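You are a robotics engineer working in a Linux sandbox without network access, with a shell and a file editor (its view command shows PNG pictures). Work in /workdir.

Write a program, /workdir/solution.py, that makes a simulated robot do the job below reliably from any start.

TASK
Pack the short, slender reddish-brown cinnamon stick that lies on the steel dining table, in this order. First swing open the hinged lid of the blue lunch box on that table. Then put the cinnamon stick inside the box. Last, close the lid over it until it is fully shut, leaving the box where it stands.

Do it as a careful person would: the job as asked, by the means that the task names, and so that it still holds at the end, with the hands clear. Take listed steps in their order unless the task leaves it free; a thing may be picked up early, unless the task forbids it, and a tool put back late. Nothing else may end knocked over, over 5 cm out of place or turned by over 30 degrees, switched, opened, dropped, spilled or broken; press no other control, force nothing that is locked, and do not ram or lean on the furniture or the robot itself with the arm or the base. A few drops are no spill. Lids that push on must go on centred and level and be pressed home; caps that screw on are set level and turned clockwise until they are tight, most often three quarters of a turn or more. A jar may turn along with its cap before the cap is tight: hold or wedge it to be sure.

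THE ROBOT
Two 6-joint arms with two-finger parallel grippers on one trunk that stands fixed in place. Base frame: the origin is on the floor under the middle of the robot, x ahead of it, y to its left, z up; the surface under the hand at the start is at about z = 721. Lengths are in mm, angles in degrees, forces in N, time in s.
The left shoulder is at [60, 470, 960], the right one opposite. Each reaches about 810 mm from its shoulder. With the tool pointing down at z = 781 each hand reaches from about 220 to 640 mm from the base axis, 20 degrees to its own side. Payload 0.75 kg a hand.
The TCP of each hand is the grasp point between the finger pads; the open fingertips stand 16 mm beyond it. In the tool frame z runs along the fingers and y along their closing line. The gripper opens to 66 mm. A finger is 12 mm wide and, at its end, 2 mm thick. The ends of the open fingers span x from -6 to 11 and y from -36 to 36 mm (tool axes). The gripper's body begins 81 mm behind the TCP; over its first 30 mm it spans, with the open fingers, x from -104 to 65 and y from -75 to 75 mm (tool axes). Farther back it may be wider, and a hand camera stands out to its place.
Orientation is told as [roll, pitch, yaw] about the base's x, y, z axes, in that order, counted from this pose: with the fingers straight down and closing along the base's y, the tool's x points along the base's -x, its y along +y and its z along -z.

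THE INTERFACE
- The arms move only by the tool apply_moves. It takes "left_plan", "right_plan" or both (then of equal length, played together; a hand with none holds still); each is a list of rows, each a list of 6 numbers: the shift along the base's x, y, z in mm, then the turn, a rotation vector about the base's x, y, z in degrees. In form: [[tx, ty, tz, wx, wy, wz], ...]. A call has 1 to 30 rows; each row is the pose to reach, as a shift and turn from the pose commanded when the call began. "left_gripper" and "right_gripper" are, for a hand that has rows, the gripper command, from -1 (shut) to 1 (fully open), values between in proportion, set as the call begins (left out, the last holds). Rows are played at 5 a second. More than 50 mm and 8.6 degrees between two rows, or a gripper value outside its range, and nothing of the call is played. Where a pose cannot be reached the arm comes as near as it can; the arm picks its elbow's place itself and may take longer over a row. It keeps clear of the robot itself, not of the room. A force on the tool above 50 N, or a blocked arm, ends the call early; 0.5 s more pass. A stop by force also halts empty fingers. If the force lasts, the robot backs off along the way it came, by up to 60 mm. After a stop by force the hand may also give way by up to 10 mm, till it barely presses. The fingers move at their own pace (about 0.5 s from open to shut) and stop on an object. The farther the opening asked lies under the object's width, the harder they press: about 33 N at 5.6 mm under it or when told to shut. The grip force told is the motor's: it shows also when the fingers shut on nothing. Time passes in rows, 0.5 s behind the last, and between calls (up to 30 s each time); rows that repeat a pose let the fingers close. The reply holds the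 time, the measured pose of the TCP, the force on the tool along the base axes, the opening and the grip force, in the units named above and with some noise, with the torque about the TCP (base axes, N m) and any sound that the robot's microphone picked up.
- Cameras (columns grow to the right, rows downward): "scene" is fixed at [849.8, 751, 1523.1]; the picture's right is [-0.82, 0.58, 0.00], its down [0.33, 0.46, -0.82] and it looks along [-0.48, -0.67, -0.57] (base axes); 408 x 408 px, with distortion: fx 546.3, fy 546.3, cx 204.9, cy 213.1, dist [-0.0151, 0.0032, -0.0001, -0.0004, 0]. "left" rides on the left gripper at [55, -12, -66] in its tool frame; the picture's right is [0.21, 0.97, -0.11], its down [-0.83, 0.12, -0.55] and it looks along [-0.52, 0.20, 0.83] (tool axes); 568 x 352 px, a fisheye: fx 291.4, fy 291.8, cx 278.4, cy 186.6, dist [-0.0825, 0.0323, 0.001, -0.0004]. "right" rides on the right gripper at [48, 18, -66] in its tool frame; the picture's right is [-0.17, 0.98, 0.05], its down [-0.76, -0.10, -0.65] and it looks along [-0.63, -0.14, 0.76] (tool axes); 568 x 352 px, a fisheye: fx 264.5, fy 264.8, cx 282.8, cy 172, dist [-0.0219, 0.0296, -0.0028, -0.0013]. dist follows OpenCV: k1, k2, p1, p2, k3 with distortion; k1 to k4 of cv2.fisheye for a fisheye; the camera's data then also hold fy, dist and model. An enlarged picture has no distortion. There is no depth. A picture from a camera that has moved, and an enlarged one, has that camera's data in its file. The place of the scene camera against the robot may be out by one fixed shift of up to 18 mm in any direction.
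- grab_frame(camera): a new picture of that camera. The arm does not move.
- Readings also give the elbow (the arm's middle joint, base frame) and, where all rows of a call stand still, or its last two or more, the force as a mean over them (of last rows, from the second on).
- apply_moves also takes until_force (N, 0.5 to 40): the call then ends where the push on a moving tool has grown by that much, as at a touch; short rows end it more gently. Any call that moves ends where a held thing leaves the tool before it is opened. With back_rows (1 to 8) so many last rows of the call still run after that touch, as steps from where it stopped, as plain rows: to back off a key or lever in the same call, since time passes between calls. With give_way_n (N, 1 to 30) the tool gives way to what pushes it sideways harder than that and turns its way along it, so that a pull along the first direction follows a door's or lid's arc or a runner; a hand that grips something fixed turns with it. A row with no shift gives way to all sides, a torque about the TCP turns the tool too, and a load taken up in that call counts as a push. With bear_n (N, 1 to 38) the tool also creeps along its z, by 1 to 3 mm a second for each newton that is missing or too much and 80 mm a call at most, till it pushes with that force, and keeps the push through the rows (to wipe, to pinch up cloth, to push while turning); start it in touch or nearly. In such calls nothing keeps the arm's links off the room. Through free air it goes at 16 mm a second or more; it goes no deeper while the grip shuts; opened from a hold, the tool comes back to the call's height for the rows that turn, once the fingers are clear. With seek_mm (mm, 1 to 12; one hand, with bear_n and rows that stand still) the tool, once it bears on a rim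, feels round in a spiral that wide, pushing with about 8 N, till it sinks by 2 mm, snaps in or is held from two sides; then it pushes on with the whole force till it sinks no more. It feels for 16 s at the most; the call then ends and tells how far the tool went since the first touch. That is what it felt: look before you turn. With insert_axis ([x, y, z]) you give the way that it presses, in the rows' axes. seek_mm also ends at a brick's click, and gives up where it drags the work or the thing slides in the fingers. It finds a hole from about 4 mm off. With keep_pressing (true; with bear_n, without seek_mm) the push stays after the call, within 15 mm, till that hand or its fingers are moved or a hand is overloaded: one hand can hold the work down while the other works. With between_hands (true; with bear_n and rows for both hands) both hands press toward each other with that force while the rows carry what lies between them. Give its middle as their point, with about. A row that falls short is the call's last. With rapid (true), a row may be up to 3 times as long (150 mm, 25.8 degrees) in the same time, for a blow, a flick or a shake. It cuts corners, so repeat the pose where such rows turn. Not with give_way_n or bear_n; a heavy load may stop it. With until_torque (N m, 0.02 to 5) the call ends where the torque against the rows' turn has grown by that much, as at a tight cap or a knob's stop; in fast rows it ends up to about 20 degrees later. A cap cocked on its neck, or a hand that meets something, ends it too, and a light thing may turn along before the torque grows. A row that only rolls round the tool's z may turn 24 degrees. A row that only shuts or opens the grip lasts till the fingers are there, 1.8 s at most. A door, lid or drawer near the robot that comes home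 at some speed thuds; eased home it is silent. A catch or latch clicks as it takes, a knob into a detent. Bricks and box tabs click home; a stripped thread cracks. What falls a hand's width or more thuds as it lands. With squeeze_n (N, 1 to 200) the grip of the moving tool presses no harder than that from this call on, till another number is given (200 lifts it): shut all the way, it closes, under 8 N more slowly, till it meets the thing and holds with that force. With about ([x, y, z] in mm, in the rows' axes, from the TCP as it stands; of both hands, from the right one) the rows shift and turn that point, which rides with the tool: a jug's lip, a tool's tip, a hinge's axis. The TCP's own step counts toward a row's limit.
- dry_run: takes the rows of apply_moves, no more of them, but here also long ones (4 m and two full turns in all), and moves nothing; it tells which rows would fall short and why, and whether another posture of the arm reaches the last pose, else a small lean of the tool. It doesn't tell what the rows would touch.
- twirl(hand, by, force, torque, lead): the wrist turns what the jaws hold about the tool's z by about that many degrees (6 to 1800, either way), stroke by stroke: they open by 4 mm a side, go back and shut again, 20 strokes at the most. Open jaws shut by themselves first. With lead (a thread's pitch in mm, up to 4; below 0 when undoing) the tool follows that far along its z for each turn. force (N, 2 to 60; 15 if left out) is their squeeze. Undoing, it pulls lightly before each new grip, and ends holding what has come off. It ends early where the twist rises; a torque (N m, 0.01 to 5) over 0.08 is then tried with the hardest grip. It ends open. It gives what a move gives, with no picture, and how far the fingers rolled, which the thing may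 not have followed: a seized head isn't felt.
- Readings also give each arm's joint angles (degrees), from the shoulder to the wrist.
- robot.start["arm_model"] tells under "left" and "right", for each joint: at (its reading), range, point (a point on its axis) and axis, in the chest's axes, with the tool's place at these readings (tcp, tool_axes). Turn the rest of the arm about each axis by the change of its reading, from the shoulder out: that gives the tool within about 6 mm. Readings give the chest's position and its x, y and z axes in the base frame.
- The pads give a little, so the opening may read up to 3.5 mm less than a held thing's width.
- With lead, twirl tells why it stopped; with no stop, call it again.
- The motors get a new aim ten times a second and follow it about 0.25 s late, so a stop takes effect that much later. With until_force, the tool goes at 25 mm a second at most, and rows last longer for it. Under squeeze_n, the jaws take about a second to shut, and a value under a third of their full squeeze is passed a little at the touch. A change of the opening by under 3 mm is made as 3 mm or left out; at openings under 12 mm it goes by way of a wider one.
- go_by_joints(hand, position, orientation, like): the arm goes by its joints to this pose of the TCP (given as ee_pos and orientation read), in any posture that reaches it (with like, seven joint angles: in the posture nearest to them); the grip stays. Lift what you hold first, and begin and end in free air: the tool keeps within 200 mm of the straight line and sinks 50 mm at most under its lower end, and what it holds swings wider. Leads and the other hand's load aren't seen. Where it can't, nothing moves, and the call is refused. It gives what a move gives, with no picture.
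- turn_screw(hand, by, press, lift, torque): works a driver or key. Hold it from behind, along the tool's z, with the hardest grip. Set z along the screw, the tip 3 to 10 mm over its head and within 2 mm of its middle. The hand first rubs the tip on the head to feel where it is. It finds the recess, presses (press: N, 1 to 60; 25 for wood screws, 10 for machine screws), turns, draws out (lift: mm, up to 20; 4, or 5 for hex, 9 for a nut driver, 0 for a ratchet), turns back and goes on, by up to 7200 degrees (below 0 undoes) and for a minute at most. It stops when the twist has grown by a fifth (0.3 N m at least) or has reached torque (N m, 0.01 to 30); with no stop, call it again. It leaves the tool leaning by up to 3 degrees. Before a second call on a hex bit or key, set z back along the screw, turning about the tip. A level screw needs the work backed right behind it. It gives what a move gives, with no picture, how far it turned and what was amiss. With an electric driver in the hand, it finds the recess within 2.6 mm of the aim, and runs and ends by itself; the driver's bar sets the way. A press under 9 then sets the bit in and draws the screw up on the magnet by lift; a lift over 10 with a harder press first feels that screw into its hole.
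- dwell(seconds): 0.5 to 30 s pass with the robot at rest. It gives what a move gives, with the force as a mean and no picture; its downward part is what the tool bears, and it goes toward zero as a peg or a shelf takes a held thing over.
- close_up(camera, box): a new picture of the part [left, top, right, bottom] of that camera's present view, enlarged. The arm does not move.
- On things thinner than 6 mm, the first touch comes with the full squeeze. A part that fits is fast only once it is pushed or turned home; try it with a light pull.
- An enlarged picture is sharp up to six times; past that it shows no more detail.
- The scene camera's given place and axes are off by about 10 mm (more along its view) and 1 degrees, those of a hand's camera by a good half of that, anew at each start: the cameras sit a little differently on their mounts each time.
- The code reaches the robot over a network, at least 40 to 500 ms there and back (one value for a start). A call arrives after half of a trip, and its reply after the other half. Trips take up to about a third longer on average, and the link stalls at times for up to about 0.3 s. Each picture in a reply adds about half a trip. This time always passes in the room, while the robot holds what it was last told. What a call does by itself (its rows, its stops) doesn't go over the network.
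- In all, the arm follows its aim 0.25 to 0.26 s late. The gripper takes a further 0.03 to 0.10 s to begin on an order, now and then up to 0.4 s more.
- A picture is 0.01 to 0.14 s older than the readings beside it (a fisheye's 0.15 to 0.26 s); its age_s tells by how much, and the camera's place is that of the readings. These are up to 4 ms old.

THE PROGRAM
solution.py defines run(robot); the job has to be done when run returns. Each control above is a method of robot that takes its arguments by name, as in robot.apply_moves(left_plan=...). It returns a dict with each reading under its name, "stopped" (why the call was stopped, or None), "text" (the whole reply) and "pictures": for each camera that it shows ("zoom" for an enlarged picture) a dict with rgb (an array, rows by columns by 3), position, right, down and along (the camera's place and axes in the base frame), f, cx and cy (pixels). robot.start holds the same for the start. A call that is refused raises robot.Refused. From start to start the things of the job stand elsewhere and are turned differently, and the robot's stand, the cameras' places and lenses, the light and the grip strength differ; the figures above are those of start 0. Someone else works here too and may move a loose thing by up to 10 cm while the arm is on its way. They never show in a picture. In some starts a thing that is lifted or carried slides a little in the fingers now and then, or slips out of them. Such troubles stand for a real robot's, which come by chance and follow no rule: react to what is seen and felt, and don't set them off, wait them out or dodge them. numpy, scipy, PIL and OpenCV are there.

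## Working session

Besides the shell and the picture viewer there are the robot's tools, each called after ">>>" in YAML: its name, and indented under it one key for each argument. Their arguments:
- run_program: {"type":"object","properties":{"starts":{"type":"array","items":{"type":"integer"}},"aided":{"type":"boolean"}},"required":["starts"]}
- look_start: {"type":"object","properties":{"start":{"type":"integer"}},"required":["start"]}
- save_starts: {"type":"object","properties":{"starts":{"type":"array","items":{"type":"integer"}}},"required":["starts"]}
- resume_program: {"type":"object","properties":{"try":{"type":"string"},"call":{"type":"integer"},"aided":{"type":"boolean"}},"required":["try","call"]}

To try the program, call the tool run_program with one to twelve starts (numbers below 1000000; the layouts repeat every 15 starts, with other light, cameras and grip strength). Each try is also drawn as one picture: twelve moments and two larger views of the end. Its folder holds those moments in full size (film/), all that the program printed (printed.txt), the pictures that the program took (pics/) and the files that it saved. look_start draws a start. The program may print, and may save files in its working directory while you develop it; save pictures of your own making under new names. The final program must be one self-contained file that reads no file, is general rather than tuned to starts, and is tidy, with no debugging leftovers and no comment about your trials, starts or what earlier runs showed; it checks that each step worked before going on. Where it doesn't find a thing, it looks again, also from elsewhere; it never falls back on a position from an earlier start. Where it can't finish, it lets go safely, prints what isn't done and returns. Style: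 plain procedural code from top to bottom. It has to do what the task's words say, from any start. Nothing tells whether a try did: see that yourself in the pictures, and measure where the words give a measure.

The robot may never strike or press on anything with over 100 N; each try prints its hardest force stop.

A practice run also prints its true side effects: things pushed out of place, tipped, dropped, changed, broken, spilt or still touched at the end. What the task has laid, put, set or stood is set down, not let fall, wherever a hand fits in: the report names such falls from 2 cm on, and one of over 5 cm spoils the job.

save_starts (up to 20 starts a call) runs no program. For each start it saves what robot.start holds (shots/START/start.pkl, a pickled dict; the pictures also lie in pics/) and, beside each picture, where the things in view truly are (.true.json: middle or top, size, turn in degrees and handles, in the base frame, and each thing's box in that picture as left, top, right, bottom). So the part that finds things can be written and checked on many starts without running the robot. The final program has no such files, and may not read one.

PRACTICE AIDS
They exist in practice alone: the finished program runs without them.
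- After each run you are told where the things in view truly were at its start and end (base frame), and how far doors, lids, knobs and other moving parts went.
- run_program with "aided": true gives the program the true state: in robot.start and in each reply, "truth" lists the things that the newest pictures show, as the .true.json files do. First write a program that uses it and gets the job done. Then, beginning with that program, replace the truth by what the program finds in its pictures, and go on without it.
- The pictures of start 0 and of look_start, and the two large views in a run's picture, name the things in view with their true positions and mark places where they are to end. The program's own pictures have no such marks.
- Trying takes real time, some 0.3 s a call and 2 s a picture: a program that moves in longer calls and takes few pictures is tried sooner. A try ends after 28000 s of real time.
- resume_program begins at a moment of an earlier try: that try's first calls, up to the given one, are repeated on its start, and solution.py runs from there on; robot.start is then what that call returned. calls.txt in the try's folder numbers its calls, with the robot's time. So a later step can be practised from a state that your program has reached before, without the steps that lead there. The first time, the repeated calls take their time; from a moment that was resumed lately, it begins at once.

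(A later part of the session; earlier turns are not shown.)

```bash
cd /workdir && wc -l src/*.py && cat build.sh && cat src/a_head.py && cat src/b_move.py
```

```text
  194 src/a_head.py
  237 src/b_move.py
  319 src/c_see.py
   57 src/d_stick.py
  601 src/e_task.py
 1408 total
#!/bin/bash
# usage: build.sh [experiment.py] | build.sh final
cd /workdir
if [ "$1" = final ]; then cat src/*.py | grep -v '#D$' > solution.py; else cat src/*.py $1 dev.py > solution.py; fi
python3 -c "exec(open('solution.py').read())"
"""Open the lunch box, lay the cinnamon stick in it and press the lid shut.

The box is light and its catch is stiff. So one hand backs the box up from behind while the
other sets one fingertip on the body's rim, the other under the lid's lip, and twists. It props
the lid up, and the first hand swings it with its open fingers as a fork.
Lengths are in mm, angles in degrees, forces in N.
"""
from contextlib import suppress
from functools import lru_cache
from itertools import compress, groupby, product
from types import SimpleNamespace

import cv2
import numpy as np
from scipy.optimize import least_squares
from scipy.spatial import ConvexHull
from scipy.spatial.distance import cdist
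from scipy.spatial.transform import Rotation

X, Y, Z = np.eye(3)
SIDE = {"left": 1, "right": -1}
OTHER = {"left": "right", "right": "left"}
S = SimpleNamespace()  # the robot, its last readings, the arms' aims and what is known of the room


class Setback(Exception):
    """A step did not work."""


# ---------------------------------------------------------------- geometry

def unit(v):
    return v / (np.linalg.norm(v, axis=-1, keepdims=True) + 1e-12)


def rot(axis, degrees=1.0):
    return cv2.Rodrigues(np.radians(degrees) * np.asarray(axis, float))[0]


def turn_between(first, second):
    return Rotation.from_matrix(second @ first.T).as_rotvec(degrees=True)


def heading(v):
    return np.degrees(np.arctan2(v[1], v[0]))


def pointing(azimuth, dip, roll=0.0):
    """Tool axes for fingers that point along an azimuth and dip below level."""
    return rot(Z, azimuth) @ rot(Y, 90 + dip) @ rot(Z, roll)


def raised(place, height, back=0.0):
    """A pose lifted, and drawn back along the fingers."""
    return place[0] + Z * height - place[1] @ Z * back, place[1]


def corners(xs, ys, zs):
    return np.array(list(product(xs, ys, zs)), float)


def ring(half_length, half_width, radius, z):
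    t = np.linspace(0, np.pi / 2, 7)
    arc = np.c_[half_length + radius * (np.cos(t) - 1), half_width + radius * (np.sin(t) - 1), 0 * t + z]
    return np.concatenate([arc * [a, b, 1] for a in (1, -1) for b in (1, -1)])


def bar(xs, y, z, radius):
    return np.array([[x, y + radius * np.cos(t), z + radius * np.sin(t)]
                     for x in xs for t in np.arange(10) * np.pi / 5])


def finger(side, opening):
    """Corners of one finger in the tool frame; the first four are its tip."""
    shape = np.array([[-1.25, -1.5, 16], [8.05, -1.5, 16], [-1.25, .95, 16], [8.05, .95, 16],
                      [-11.8, 1.25, -14], [18, 1.25, -14], [-8, 13.9, -14], [13.95, 13.9, -14],
                      [-26, 5, -55], [30, 5, -50], [-20, 28, -45], [23, 28, -42],
                      [-26, 5, -80], [26, 5, -80], [26, 28, -80], [-26, 28, -80]])
    return (shape + Y * opening / 2) * [1, side, 1]


# The lunch box's proportions as convex parts, for a length of 200. Its front faces -y.
BODY = np.r_[ring(90.2, 58, 18.7, 0), ring(94.5, 60.3, 23, 3.2), ring(100, 65.8, 25.1, 40.8)]
LID = np.r_[ring(98.3, 63.3, 24, 41), ring(100, 65.8, 25.1, 43.9), ring(97.2, 63, 22.3, 64.3),
            ring(94.1, 59.9, 19.2, 67.4), ring(74.5, 40.3, 8, 68.5)]
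LIP = np.r_[bar((-31.7, 31.7), -67.4, 47.4, 4.1), bar((-31.7, 31.7), -64, 47.4, 4.1)]
FLAP = np.r_[corners((-22.8, 22.8), (-63.2, -65.7), [22]), corners((-22.8, 22.8), (-65.8, -68.3), [41])]
KNUCKLE = bar((37.3, 74.2), 66.7, 40.3, 3.8)
HINGE = np.array([0, 67.5, 42.6])
BODY_FACES, LID_FACES = (np.unique(ConvexHull(p).equations.round(3), axis=0) for p in (BODY, LID))
AJAR, LID_OPEN = 1.3, 105.0

# One estimate holds the box (x, y, table height, yaw, scale, lid angle), the scene camera's
# error, and each arm's joint errors: a lasting part, and one that changes with the posture.
BOX, SCENE = np.arange(6), np.arange(6, 12)
LASTING = {"left": np.arange(12, 18), "right": np.arange(18, 24)}
PASSING = {"left": np.arange(24, 30), "right": np.arange(30, 36)}
BOX_SPREAD = [40, 40, 8, 10, .08, .5]
SCENE_SPREAD = [9, 9, 9, .7, .7, .7]
LASTING_SPREAD = [1.2, 1.2, 1.5, 3, 2, 3]
PASSING_SPREAD = [.15, .2, .25, .5, .5, .5]


def swung(points, lid):
    return (points - HINGE) @ rot(X, -lid).T + HINGE


def from_box(points, box):
    return box[4] * np.asarray(points, float) @ rot(Z, box[3]).T + box[:3]


def box_shift(first, second):
    """How far two places of the box lie apart; a turn counts too."""
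    ends = [[-50, 0, 0], [50, 0, 0]]
    return np.linalg.norm((from_box(ends, first) - from_box(ends, second))[:, :2], axis=1).max()


def box_parts(box):
    parts = BODY, swung(LID, box[5]), swung(LIP, box[5]), KNUCKLE, KNUCKLE * [-1, 1, 1]
    return [from_box(part, box) for part in parts]


def box_gap(points, box):
    """How far points of the base frame lie from the box's hollow body and from its lid."""
    local = (points - box[:3]) @ rot(Z, box[3]) / box[4]
    body = local @ BODY_FACES[:, :3].T + BODY_FACES[:, 3]
    body = np.maximum(body.max(1), -3 - body[:, BODY_FACES[:, 2] < .9].max(1))
    lid = (swung(local, -box[5]) @ LID_FACES[:, :3].T + LID_FACES[:, 3]).max(1)
    return np.minimum(body, lid) * box[4]


# ---------------------------------------------------------------- arms

UPPER_ARM, FOREARM, HAND, BEND = 305.9, 299.8, 199.85, 11.24


def shoulder(hand):
    return np.array([60, 470 * SIDE[hand], 960.0])


def links(hand, q):
    """Elbow, wrist and tool axes for six joint angles."""
    side = SIDE[hand]
    waist = rot(Z, -side * q[0])
    elbow = shoulder(hand) + waist @ rot(Y, q[1] + BEND) @ Z * UPPER_ARM
    fore = waist @ rot(Y, q[1] + q[2])
    axes = fore @ rot(Z, -side * q[3]) @ rot(Y, q[4]) @ rot(Z, -side * q[5])
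    return elbow, elbow + fore @ Z * FOREARM, axes


def forward(hand, q):
    _, wrist, axes = links(hand, q)
    return wrist + axes @ Z * HAND, axes


def inverse(hand, position, axes, bend=1):
    """Joint angles for a pose, with the wrist bent one way (1) or the other (-1). None where it is too far."""
    side = SIDE[hand]
    wrist = position - axes @ Z * HAND - shoulder(hand)
    far = np.linalg.norm(wrist)
    if not 100 < far < UPPER_ARM + FOREARM:
        return None
    lift = np.arccos((UPPER_ARM ** 2 + far ** 2 - FOREARM ** 2) / (2 * UPPER_ARM * far))
    fold = np.arccos((UPPER_ARM ** 2 + FOREARM ** 2 - far ** 2) / (2 * UPPER_ARM * FOREARM))
    q1 = np.degrees(np.arccos(wrist[2] / far) - lift) - BEND
    q2 = 180 - np.degrees(fold) + BEND
    m = (rot(Z, heading(wrist)) @ rot(Y, q1 + q2)).T @ axes
    return np.array([-side * heading(wrist), q1, q2, -side * heading(bend * m[:, 2]),
                     bend * np.degrees(np.arccos(np.clip(m[2, 2], -1, 1))), -side * heading(bend * m[2] * [-1, 1, 1])])


def read_pose(hand):
    turn = Rotation.from_euler("xyz", S.last[hand + "_orientation"], degrees=True).as_matrix()
    return np.array(S.last[hand + "_ee_pos"], float), turn @ np.diag([-1.0, 1, -1])


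def read_joints(hand):
    told = np.delete(S.last[hand + "_joint angles"], 2)
    finer = inverse(hand, *read_pose(hand), np.sign(told[4]))
    return finer if finer is not None and np.abs(finer - told).max() < 2 else told


def joint_error(hand):
    return S.known[LASTING[hand]] + S.known[PASSING[hand]]


def joints(hand):
    return read_joints(hand) + joint_error(hand)


def pose(hand):
    return forward(hand, joints(hand))


# ---------------------------------------------------------------- planning

LOWEST, HIGHEST = np.array([-170, -95, 22, -168, -100, -170]), np.array([170, 68, 165, 168, 122, 170])
PALM = np.r_[corners((-30, 30), (-75, -38, 0, 38, 75), (-81, -111)), corners((-104, -65), (-25, 25), (-81, -120)),
             corners((40, 65), (-28, 28), (-50, -80))]


def arm_balls(hand, q, opening):
    """Middles and radii of balls that cover an arm. The first 16 are the fingers' ends."""
    elbow, wrist, axes = links(hand, q)
    fingers = np.stack([finger(1, opening), finger(-1, opening)], 1).reshape(-1, 3)
    tool = np.r_[fingers, PALM, [[0, 0, -135], [0, 0, -165]]]
    along = np.linspace(0, 1, 8)[:, None]
    middles = np.r_[(tool + Z * HAND) @ axes.T + wrist, wrist + (elbow - wrist) * along]
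    return middles, np.r_[np.zeros(len(tool) - 2), np.full(10, 38)]


def gap_between(first, second):
    return (cdist(first[0], second[0]) - first[1][:, None] - second[1]).min() - 25


def clearance(hand, q, opening, box, beside=None, working=False):
    """The least gap from an arm to the box, the table, low things on it, the trunk and the balls beside it.

    The fingers' ends of a working hand do not count."""
    balls = arm_balls(hand, q, opening)
    middles, radii = (part[16 * working:] for part in balls)
    aside = np.linalg.norm(middles[:, :2] - box[:2], axis=1) - 220
    gaps = [box_gap(middles, box), middles[:, 2] - box[2], np.maximum(middles[:, 0] - 180, middles[:, 2] - 835)]
    if S.stick is not None:
        aside = np.minimum(aside, np.linalg.norm(middles[:, :2] - S.stick.mean(0)[:2], axis=1) - 90)
        gaps.append(cdist(middles, np.linspace(*S.stick, 5)).min(1) - 12)
    gaps.append(np.maximum(middles[:, 2] - box[2] - 56, -aside))
    gap = (np.min(gaps, 0) - radii).min()
    return gap if beside is None else min(gap, gap_between(balls, beside))


def leeway(hand, q):
    """By how many degrees the joints stay within their ranges, and the wrist away from straight."""
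    told = q - joint_error(hand)
    return min((told - LOWEST).min(), (HIGHEST - told).min(), abs(told[4]) - 10)


def tightness(hand, path):
    return max(0, 15 - min(leeway(hand, q) for q in path))


def solve(hand, poses, bend, margin=0.0):
    """Joint angles along a run of poses, or None where the arm cannot follow it."""
    path = []
    for position, axes in poses:
        q = inverse(hand, position, axes, bend)
        if q is None or leeway(hand, q) < margin or path and np.abs(q - path[-1]).max() > 70:
            return None
        path.append(q)
    return path


def workable(hand, poses, opening, box, beside=None, room=0.0):
    """Joint angles for a run of working poses and their least leeway, with the better bend; or None."""
    paths = [path for path in (solve(hand, poses, bend) for bend in (1, -1)) if path]
    if paths and all(clearance(hand, q, opening, box, beside, True) > room for q in paths[0]):
        return max(((path, min(leeway(hand, q) for q in path)) for path in paths), key=lambda found: found[1])
    return None


def balls_now(hand):
    return arm_balls(hand, joints(hand), S.last[hand + "_opening"])


def stepped(hand, stations, step=28):
    """Joint angles through the stations, close enough together to be rows."""
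    path = []
    for a, b in zip(stations, stations[1:]):
        poses = [forward(hand, q) for q in np.linspace(a, b, 7)]
        count = 6 * max(max(np.linalg.norm(p - o) / step, np.linalg.norm(turn_between(r, s)) / 5)
                        for (p, r), (o, s) in zip(poses, poses[1:]))
        path += list(np.linspace(a, b, int(max(count, np.abs(b - a).max() / 7)) + 2)[1:])
    return path


def route(hand, goal, opening):
    """A free way by the joints: straight if that is clear, else over two raised stations."""
    start, beside, dice = joints(hand), balls_now(OTHER[hand]), np.random.default_rng(0)
    ends = [(q, clearance(hand, q, opening, S.known[BOX], beside)) for q in (start, goal)]

    def free(q):
        need = min(25, *(gap - 2 + .5 * np.abs(q - end).max() for end, gap in ends))
        return clearance(hand, q, opening, S.known[BOX], beside) > need

    for attempt in range(1500):
        detours = [q - np.eye(6)[1] * dice.uniform(0, 15 + attempt / 30) + dice.normal(0, 1 + attempt / 50, 6)
                   for q in (start, goal) if attempt]
        if all(leeway(hand, q) > 0 and free(q) for q in detours):
            path = stepped(hand, [start, *detours, goal])
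            if all(map(free, path)):
                return path
    raise Setback("no free way for the %s arm" % hand)


# ---------------------------------------------------------------- moving

PLAY = np.array([.18, 1, .42, .3, .25, .1])  # how far each joint trails its aim
STIFFNESS = np.array([2.6, 4, 4, 1.3, 1.5, .3])  # N m for each degree
TIP = np.array([3.4, 0, 16])


def strain(hand, q, force, at=TIP):
    """How far the joints must be aimed past q for a point of the tool to push with a force."""
    points = [position + axes @ at for position, axes in (forward(hand, q + d) for d in np.eye(7, 6) * .01)]
    return (points[:6] - points[6]) @ force / np.radians(10) / STIFFNESS


def come_to_rest(hand, lead):
    """Take the joints as they stand for the aim that has been reached. This also takes up the arm's sag."""
    S.aim[hand], S.lead[hand], S.sent[hand] = read_joints(hand), lead, read_joints(hand) + lead


def take_reply(reply):
    S.last = reply
    S.touched |= any(box_gap(balls_now(hand)[0], S.known).min() < 10 for hand in SIDE)
    if reply["stopped"]:
        for hand in SIDE:
            come_to_rest(hand, np.zeros(6))
        raise Setback(reply["stopped"])


def play(paths, strains=None, opening=None, **options):
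    """Play joint paths, one for each hand named."""
    for first in range(0, max(map(len, paths.values())), 30):
        before = {hand: read_joints(hand) for hand in paths}
        for hand, path in paths.items():
            origin, axes = forward(hand, S.sent[hand])
            rows = options[hand + "_plan"] = []
            for k, q in list(enumerate(path - joint_error(hand)))[first:first + 30]:
                S.lead[hand] = (S.lead[hand] + (10 * (q - S.aim[hand])).clip(-PLAY, PLAY)).clip(-PLAY, PLAY)
                S.aim[hand], S.sent[hand] = q, q + S.lead[hand] + (strains[hand][k] if strains else 0)
                position, turned = forward(hand, S.sent[hand])
                rows.append(np.r_[position - origin, turn_between(axes, turned)].tolist())
            if opening is not None:
                options[hand + "_gripper"] = opening / 33 - 1
        take_reply(S.robot.apply_moves(**options))
        for hand in () if strains else paths:
            now = read_joints(hand)
            come_to_rest(hand, np.where(np.abs(now - before[hand]) > .15, np.sign(S.lead[hand]) * PLAY,
                                        np.clip(S.sent[hand] - now, -PLAY, PLAY)))


def follow(hand, path, opening=None):
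    play({hand: path + path[-1:]}, opening=opening)


def bear_down(hand, path, forces):
    play({hand: path}, {hand: [strain(hand, q, -Z * force) for q, force in zip(path, forces)]})


def grip(hand, opening, squeeze):
    play({hand: [joints(hand)] * 14}, opening=opening, squeeze_n=squeeze)


def travel(hand, goal, opening=None):
    """Go to a posture through free air. Rows cannot steer the wrist through straight; its joints can."""
    error = joint_error(hand)
    path = [joints(hand)] + route(hand, goal, S.last[hand + "_opening"] if opening is None else opening)
    for k, (bent, leg) in enumerate(groupby(path, lambda q: np.sign(int((q - error)[4] / 9)))):
        leg = list(leg)
        if bent and k:
            position, axes = forward(hand, leg[0] - error)
            angles = Rotation.from_matrix(axes * [-1, 1, -1]).as_euler("xyz", degrees=True)
            take_reply(S.robot.go_by_joints(hand=hand, position=position.tolist(), orientation=angles.tolist(),
                                            like=np.insert(leg[0] - error, 2, 0).tolist()))
            come_to_rest(hand, S.lead[hand])
        if bent:
            follow(hand, leg, opening)


def line(start, end, step):
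    turn = turn_between(start[1], end[1])
    count = int(max(np.linalg.norm(end[0] - start[0]) / step, np.linalg.norm(turn) / 4)) + 2
    return [(start[0] + (end[0] - start[0]) * f, rot(turn * f) @ start[1]) for f in np.arange(1, count + 1) / count]


def reach(hand, poses):
    path = solve(hand, poses, np.sign(read_joints(hand)[4]), -6)
    if path is None:
        raise Setback("the %s arm cannot reach that far" % hand)
    return path


def glide(hand, position, axes, step=8, opening=None):
    """Move the tool along a straight line."""
    follow(hand, reach(hand, line(pose(hand), (position, axes), step)), opening)


def settle(hand, position, axes):
    """Glide to a pose in free air, and make up for what the soft joints leave over."""
    for _ in range(3):
        glide(hand, position, axes)
        if np.linalg.norm(pose(hand)[0] - position) < 2 and np.linalg.norm(turn_between(pose(hand)[1], axes)) < 1.5:
            break


def load(hand):
    return S.last[hand + "_force"][2]


def touch_down(hand):
    """Lower the tool until it is felt to bear on something."""
    start, free = pose(hand), np.clip(load(hand), 7, 15)
    for drop in np.arange(2, start[0][2] - S.known[2] + 15, 2):
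        bear_down(hand, reach(hand, [raised(start, -drop)] * 2), [0, 0])
        if load(hand) > free + 5:
            break


def ease_off(hand, force):
    """Take all but this force off a tool that bears on something."""
    come_to_rest(hand, np.zeros(6))
    still, lift = [joints(hand)] * 2, 0
    while load(hand) > force and lift < 30:
        lift += .5 + (load(hand) - force) / 2
        bear_down(hand, still, [-lift] * 2)
    come_to_rest(hand, np.zeros(6))


def park(hand):
    goal = inverse(hand, np.array([330, 340 * SIDE[hand], 1060]), pointing(0, 90))
    if np.abs(goal - joints(hand)).max() > 10:
        travel(hand, goal)


def stand_clear(_=None):
    for hand in SIDE:
        park(hand)
    return True
```

```bash
cd /workdir && cat src/c_see.py && cat src/d_stick.py
```

```text
# ---------------------------------------------------------------- cameras

def camera_axes(picture):
    u, _, vt = np.linalg.svd(np.array([picture["right"], picture["down"], picture["along"]], float).T)
    return u @ vt


def distortion(picture, t):
    k = picture.get("dist", np.zeros(4))
    high = k[2] * t ** 6 + k[3] * t ** 8 if picture.get("model") == "fisheye" else 0
    return 1 + k[0] * t ** 2 + k[1] * t ** 4 + high


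def to_pixels(picture, points):
    """Pixels of points given in the camera's axes."""
    r = np.hypot(points[:, 0], points[:, 1]) + 1e-9
    t = np.minimum(np.arctan2(r, points[:, 2]), 1.5)
    if picture.get("model") != "fisheye":
        t = np.tan(t)
    flat = points[:, :2] * (t * distortion(picture, t) / r)[:, None]
    return flat * [picture["f"], picture.get("fy", picture["f"])] + [picture["cx"], picture["cy"]]


def to_rays(picture, pixels):
    flat = (pixels - [picture["cx"], picture["cy"]]) / [picture["f"], picture.get("fy", picture["f"])]
    t = r = np.hypot(*flat.T) + 1e-9
    for _ in range(8):
        t = r / distortion(picture, t)
    if picture.get("model") != "fisheye":
        t = np.arctan(t)
    return np.c_[flat * (np.sin(t) / r)[:, None], np.cos(t)]


def sample(image, pixels):
    pixels = pixels.astype(np.float32)
    return cv2.remap(image, pixels[..., 0], pixels[..., 1], cv2.INTER_LINEAR, borderMode=cv2.BORDER_REPLICATE)


def make_view(camera, picture):
    """A picture together with its camera's place: in the base frame, or in its hand's frame."""
    view = dict(picture, camera=camera, at=np.array(picture["position"], float), axes=camera_axes(picture),
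                smooth=cv2.GaussianBlur(picture["rgb"].astype(np.float32), (0, 0), .8))
    if camera in SIDE:
        position, axes = read_pose(camera)
        view.update(at=axes.T @ (view["at"] - position), axes=axes.T @ view["axes"],
                    joints=read_joints(camera), opening=S.last[camera + "_opening"])
    return view


def take_view(camera):
    return make_view(camera, S.robot.grab_frame(camera=camera)["pictures"][camera])


def zoom_view(view, middle, radius):
    """An enlarged picture of what lies round a point."""
    at, axes = camera_pose(view)
    pixel = to_pixels(view, (middle[None] - at) @ axes)[0]
    size = np.array(view["rgb"].shape[1::-1])
    half = int(np.clip(radius * view["f"] / np.linalg.norm(middle - at), 34, size.min() // 2))
    pixel = np.clip(pixel, half, size - half).astype(int)
    reply = S.robot.close_up(camera=view["camera"], box=np.r_[pixel - half, pixel + half].tolist())
    return make_view(view["camera"], reply["pictures"]["zoom"])


def mount(view):
    seat = S.seat[view["camera"]]
    return view["at"] + seat[:3], rot(seat[3:]) @ view["axes"]


def camera_pose(view, error=None):
    camera = view["camera"]
    if error is None:
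        error = joint_error(camera) if camera in SIDE else S.known[SCENE]
    if camera not in SIDE:
        return view["at"] + error[:3], rot(error[3:]) @ view["axes"]
    position, axes = forward(camera, view["joints"] + error)
    at, turn = mount(view)
    return position + axes @ at, axes @ turn


def seat_camera(views):
    """How a hand's camera truly sits (shift, turn), from the edges of its own dark fingers."""
    view = views[0]
    spots = []
    for side in (1, -1):
        shape = finger(side, view["opening"])
        for a, b, parts in ((4, 0, np.linspace(0, .95, 15)), (0, 1, np.linspace(.2, .8, 8)),
                            (3, 7, np.linspace(.05, 1, 15))):
            spots += [(shape[a] + (shape[b] - shape[a]) * f, shape[b] - shape[a], shape[:8].mean(0)) for f in parts]
    points, along, inside = np.array(spots).transpose(1, 0, 2)

    def pixels(p, seat):
        return to_pixels(view, (p - view["at"] - seat[:3]) @ rot(seat[3:]) @ view["axes"])

    def outward(seat):
        here = pixels(points, seat)
        normal = unit((pixels(points + along * .01, seat) - here)[:, ::-1] * [1, -1])
        return normal * np.sign(((here - pixels(inside, seat)) * normal).sum(1))[:, None]

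    def rise(image, where, step):
        return np.maximum(sample(image, where + step) - sample(image, where - step), 0).max(-1)

    step, grid, best = outward(np.zeros(6))[::2] * 2.5, np.arange(-14, 14.1, .8), -1
    for depth in np.arange(-21, 21.1, 1.5):
        shifts = corners(grid, grid, [depth])
        moved = ((points[::2] - view["at"]) @ view["axes"])[None] - shifts[:, None]
        where = to_pixels(view, moved.reshape(-1, 3)).reshape(len(shifts), -1, 2)
        score = np.mean([np.sqrt(rise(v["smooth"], where, step) / (sample(v["smooth"], where - step).max(-1) + 25))
                         for v in views], 0).clip(0, 1).mean(1)
        if score.max() > best:
            best, seat = score.max(), np.r_[view["axes"] @ shifts[score.argmax()], 0, 0, 0]
    for span in (6, 3):
        normal, steps = outward(seat), np.arange(-span, span + .1, .25)
        where = pixels(points, seat)[:, None] + normal[:, None] * steps[:, None]
        score = sum(np.sqrt(rise(v["smooth"], where, normal[:, None] * 1.2)) for v in views)
        edge = where[np.arange(len(where)), score.argmax(1)]
        seat = least_squares(lambda s: np.r_[((pixels(points, s) - edge) * normal).sum(1), s[:3] / 8, s[3:] * 3],
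                             seat, loss="cauchy").x
    return seat


# ---------------------------------------------------------------- seeing the box

def silhouette(solid):
    """Outline corners of a convex solid in camera axes, and the inward normals of their cone."""
    rays = unit(solid)
    middle = unit(rays.mean(0))
    for _ in range(20):
        if (rays @ middle).min() > .1:
            break
        middle = unit(middle + .15 * rays[(rays @ middle).argmin()])
    across = np.cross(middle, [.3, 1, .1])
    flat = np.c_[rays @ across, rays @ np.cross(middle, across)] / np.maximum(rays @ middle, 1e-3)[:, None]
    order = cv2.convexHull(flat.astype(np.float32) * 1000, returnPoints=False)[:, 0]
    normals = unit(np.cross(rays[order], np.roll(rays[order], -1, 0)))
    return order, normals * np.sign(normals @ rays.mean(0))[:, None]


def covered(points, solid, margin=0.0):
    return (unit(points) @ silhouette(solid)[1].T).min(1) > -margin


def in_sight(view, points, margin):
    """Which points (camera axes) lie well within the picture and clear of the fingers."""
    size = np.array(view["rgb"].shape[1::-1])
    pixels = to_pixels(view, points)
    seen = ((pixels > 6) & (pixels < size - 7)).all(1) & (points[:, 2] > 0)
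    if view.get("model") == "fisheye":
        seen &= np.linalg.norm(pixels - size / 2, axis=1) < .475 * size[0]
    if view["camera"] in SIDE:
        at, axes = mount(view)
        for side in (1, -1):
            seen &= ~covered(points, (finger(side, view["opening"]) - at) @ axes, margin / view["f"])
    return seen


def blue_mask(view):
    red, green, blue = view["smooth"].transpose(2, 0, 1)
    return (blue > 1.3 * red + 6) & (blue > 1.1 * green + 2)


def blue_edge(view, pixels, normals, span):
    """Along each normal: how far off the blue ends, and how plainly."""
    steps = np.arange(-span, span + .01, max(.25, span / 40))
    line = pixels[:, None] + normals[:, None] * steps[:, None]
    deep, inner, outer, far = (sample(view["smooth"], line + normals[:, None] * k) for k in (-3.3, -1.3, 1.3, 3.3))
    blue_in, blue_out = deep[..., 2] - deep[..., 0], far[..., 2] - far[..., 0]
    contrast = np.linalg.norm(inner - outer, axis=-1)
    score = (np.sqrt(contrast) * np.clip((blue_in - blue_out) / (np.abs(blue_in) + 10), 0, .6)
             * np.clip(blue_in / (deep[..., 2] + 10) * 5, 0, 1))
    near = np.abs(steps - steps[score.argmax(1)][:, None]) <= 2
    return steps[(contrast * near).argmax(1)], score.max(1)


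def outline(view, parts, index, margin):
    """Spots on the free outline of one part: weights of the corners, pixels, outward normals."""
    solid = parts[index]
    first, planes = silhouette(solid)
    second, far, rays = np.roll(first, -1), np.linalg.norm(solid, axis=1), unit(solid)
    lengths = np.linalg.norm(rays[second] - rays[first], axis=1) * view["f"]
    starts = np.r_[0, np.cumsum(lengths)]
    spots = np.arange(.1, starts[-1], 4)
    k = np.searchsorted(starts, spots) - 1
    f = (spots - starts[k]) / lengths[k]
    f = f * far[first[k]] / (f * far[first[k]] + (1 - f) * far[second[k]])
    pick = np.eye(len(solid), sum(map(len, parts)), sum(map(len, parts[:index])))
    weights = pick[first[k]] * (1 - f)[:, None] + pick[second[k]] * f[:, None]
    points = weights @ np.concatenate(parts)
    pixels = to_pixels(view, points)
    normals = unit((to_pixels(view, points + np.cross(planes[k], points) * 1e-3) - pixels)[:, ::-1] * [1, -1])
    normals *= np.sign((normals * (to_pixels(view, points - planes[k] * .1) - pixels)).sum(1))[:, None]
    free = in_sight(view, points, margin)
    for other in parts[:index] + parts[index + 1:]:
        free &= ~covered(points, other, (1 if index > 1 else -.3) / view["f"])
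    return weights[free], pixels[free], normals[free]


def parts_in_view(view, box, error=None):
    at, axes = camera_pose(view, error)
    return [(part - at) @ axes for part in box_parts(box)]


def fit_box(view, box, place_doubt, lid_doubt, span):
    """The estimate that the box's outline in a view gives, from a guess that is in doubt by so much."""
    camera = view["camera"]
    prior, spread = np.r_[box, S.known[6:]], S.spread.copy()
    every = np.eye(len(prior))
    spread[5], spread[:, 5] = 0, 0
    spread[BOX, BOX] += np.square([place_doubt, place_doubt, 0, place_doubt / 2, 0, lid_doubt])
    if camera in SIDE:
        passing = PASSING[camera]
        prior[passing], spread[passing], spread[:, passing] = 0, 0, 0
        spread[passing, passing] = np.square(PASSING_SPREAD)
        used = np.r_[every[BOX], every[LASTING[camera]] + every[passing]]
    else:
        used = np.r_[every[BOX], every[SCENE]]
    known, firmness = prior.copy(), np.linalg.inv(spread)
    for radius in [r for r in (40, 40, 25, 15, 10, 6, 4, 3, 3) if r <= span]:
        state = used @ known
        parts = parts_in_view(view, state[:6], state[6:])
        found = [outline(view, parts, k, 5 + radius / 2) for k in range(2 if radius > 6 else len(parts))]
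        weights, pixels, normals = (np.concatenate(column) for column in zip(*found))
        if len(pixels) < 30:
            return None
        offset, score = blue_edge(view, pixels, normals, radius)
        edge = pixels + normals * offset[:, None]

        def misses(s):
            points = weights @ np.concatenate(parts_in_view(view, s[:6], s[6:]))
            return ((to_pixels(view, points) - edge) * normals).sum(1)

        slope = np.array([misses(state + e * 1e-3) + offset for e in np.eye(12)]).T * 1e3 @ used
        for slack in (.5, .25, .2, .2):
            miss = misses(used @ known)
            trust = (score > .8) / (1 + (miss / (radius * slack)) ** 2) / max(1.5, radius / 2) ** 2
            total = firmness + slope.T * trust @ slope
            known -= np.linalg.solve(total, slope.T @ (trust * miss) + firmness @ (known - prior))
    return SimpleNamespace(known=known, spread=np.linalg.inv(total), match=np.mean((score > .8) & (np.abs(miss) < 1.5)))


def adopt(fits):
    """Take over the first fit that matches well, or else the best. Tells whether any matched."""
    best = SimpleNamespace(known=S.known, spread=S.spread, match=.5)
    for fit in filter(None, fits):
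        if fit.match > best.match + .04:
            best = fit
        if best.match > .82:
            break
    S.known, S.spread = best.known, best.spread
    S.match = best.match #D
    return best.match > .5


def likeness(view, mask):
    """A function that tells how well the silhouette of a guess at the box agrees with a mask (0 to 1)."""
    rows, columns = np.mgrid[3:mask.shape[0]:6, 3:mask.shape[1]:6].reshape(2, -1)
    rays = to_rays(view, np.c_[columns, rows])
    seen = in_sight(view, rays, 3)
    rays, blue = rays[seen], mask[rows, columns][seen]

    def score(box):
        body, lid = parts_in_view(view, box)[:2]
        inside = covered(rays, body) | covered(rays, lid)
        return (inside & blue).sum() / max((inside | blue).sum(), 1)

    return score


def spot_box(view, lid, turn):
    """Guesses at the box from the blue patches of a whole view. It may be turned by so much either way."""
    count, labels, stats, middles = cv2.connectedComponentsWithStats(
        cv2.morphologyEx(blue_mask(view).astype(np.uint8), cv2.MORPH_OPEN, np.ones((3, 3))))
    at, axes = camera_pose(view)
    moves, found = corners(*[(0, -1, 1)] * 3) @ (np.eye(6)[[0, 1, 3]] * [[1], [1], [.5]]), []
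    for k in [k for k in range(1, count) if stats[k, cv2.CC_STAT_AREA] > 900]:
        ray = axes @ to_rays(view, middles[k:k + 1])[0]
        x, y, _ = at + ray * (S.known[2] + 35 + lid / 3 - at[2]) / min(ray[2], -.05)
        if not (150 < x < 760 and abs(y) < 500):
            continue
        score = likeness(view, labels == k)
        for yaw in S.known[3] + np.arange(-turn, turn + 1, 30):
            box = np.array([x, y, S.known[2], yaw, S.known[4], lid])
            for step in (24, 24, 12, 12, 6, 3):
                box = max(box + step * moves, key=score)
            if score(box) > .5 and all(box_shift(box, other) > 8 for _, other in found):
                found.append((score(box), box))
    return [box for _, box in sorted(found, key=lambda guess: -guess[0])]


def box_fits(view, lids, doubt, turn=30):
    """Fits for these lid angles, each with its doubt: where the box is supposed to be, then wherever it shows.

    Its reflection in the table makes the box seem nearer than it is."""
    for lid in lids:
        yield fit_box(view, np.r_[S.known[:5], lid], doubt, lids[lid], 25 if doubt else 40)
    for lid in lids:
        for box, farther in product(spot_box(view, lid, turn), (0, 15, 30)):
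            away = np.r_[unit(box[:2] - camera_pose(view)[0][:2]), 0, 0, 0, 0]
            yield fit_box(view, box + farther * away, 40, lids[lid], 15 if view["camera"] == "scene" else 25)


def front_evidence(view):
    """Above zero where the long wall in view bears what it is supposed to: the lip and flap, or the hinges."""
    box = S.known[BOX]
    at, axes = camera_pose(view)
    side = np.sign((at - box[:3]) @ rot(Z, box[3]) @ Y)
    if side * unit(at - from_box([0, 66 * side, 42], box)) @ rot(Z, box[3]) @ Y < .3:
        return 0.0
    strengths = []
    for shapes, mirror in (((LIP, FLAP), -side), ((KNUCKLE, KNUCKLE * [-1, 1, 1]), side)):
        parts = [(from_box(shape * [1, mirror, 1], box) - at) @ axes for shape in shapes]
        _, pixels, normals = (np.concatenate(c) for c in zip(*[outline(view, parts, k, 5) for k in (0, 1)]))
        if len(pixels) < 15:
            return 0.0
        line = sample(view["smooth"], pixels[:, None] + normals[:, None] * np.arange(-3, 4)[:, None]).sum(-1)
        strengths.append(np.log(np.abs(line[:, 2:] - line[:, :-2]).max(1) + 2).mean())
    return side * (strengths[1] - strengths[0])


# ---------------------------------------------------------------- seeing the stick

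STICK_RADIUS = 6


def log_colours(view, points):
    """Logarithms of red, green and blue at a grid of points of the base frame."""
    at, axes = camera_pose(view)
    pixels = to_pixels(view, (points.reshape(-1, 3) - at) @ axes).reshape(len(points), -1, 2)
    return np.log(sample(view["smooth"], pixels) + 12)


def stands_out(view, middle, along):
    """Whether a bar is red-brown, and more so than all that lies round it."""
    angles = np.linspace(0, 2 * np.pi, 40)[:, None]
    inside = middle + 20 * np.cos(angles) * along
    around = middle + 42 * np.cos(angles) * along + 22 * np.sin(angles) * np.cross(Z, along)
    inside, around = -np.diff(log_colours(view, np.array([inside, around])))
    redder, yellower = np.median(inside, 0) - np.median(around, 0)
    return (np.median(inside[:, 0]) > max(0, np.percentile(around[:, 0], 95)) + .16
            and redder < .7 and .08 * redder < yellower < 1.25 * redder)


def sticks_in(view):
    """The two ends of each short red-brown bar that lies at the table's height."""
    at, axes = camera_pose(view)
    xs, ys = np.mgrid[170:760, -480:480]
    ground = np.dstack([xs, ys, np.full(xs.shape, S.known[2] + STICK_RADIUS)])
    points = (ground.reshape(-1, 3) - at) @ axes
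    seen = (in_sight(view, points, 2) & (unit(points) @ axes[2] < -.45)).reshape(xs.shape)
    hidden = cv2.dilate(np.uint8(~seen), np.ones((5, 5))) > 0
    redness = cv2.GaussianBlur(log_colours(view, ground) @ np.float32([1, -.7, -.3]), (0, 0), 1)
    redness = cv2.morphologyEx(redness, cv2.MORPH_TOPHAT, cv2.getStructuringElement(cv2.MORPH_ELLIPSE, (27, 27)))
    found = []
    for level in (.3, .22, .16, .11, .08):
        count, labels, stats, _ = cv2.connectedComponentsWithStats(np.uint8((redness > level) & seen))
        for patch in (labels == k for k in range(1, count) if 300 < stats[k, cv2.CC_STAT_AREA] < 1600):
            middle, (spreads, ways) = ground[patch].mean(0), np.linalg.eigh(np.cov(ground[patch].T))
            width, length = np.sqrt(12 * spreads[1:])
            if (42 < length < 76 and 7 < width < 22 and patch.sum() > .8 * length * width
                    and np.percentile(redness[patch], 80) > 1.6 * level and not hidden[patch].any()
                    and stands_out(view, middle, ways[:, 2])
                    and all(np.linalg.norm(middle - ends.mean(0)) > 15 for ends in found)):
                found.append(middle + np.outer([-.5, .5], ways[:, 2] * length))
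    return found


def stick_in_box(view):
    """Whether enough brown shows on the box's blue floor."""
    floor = from_box(corners(np.arange(-92, 92), np.arange(-58, 58), [4 + STICK_RADIUS]), S.known)
    at, axes = camera_pose(view)
    points = (floor - at) @ axes
    seen = in_sight(view, points, 3) & covered(points, (from_box(ring(96, 62, 22, 42.5), S.known) - at) @ axes)
    red, green, blue = log_colours(view, floor)[:, 0].T
    return (seen & (red > blue + .1) & (red > green + .1)).sum() > 150
```

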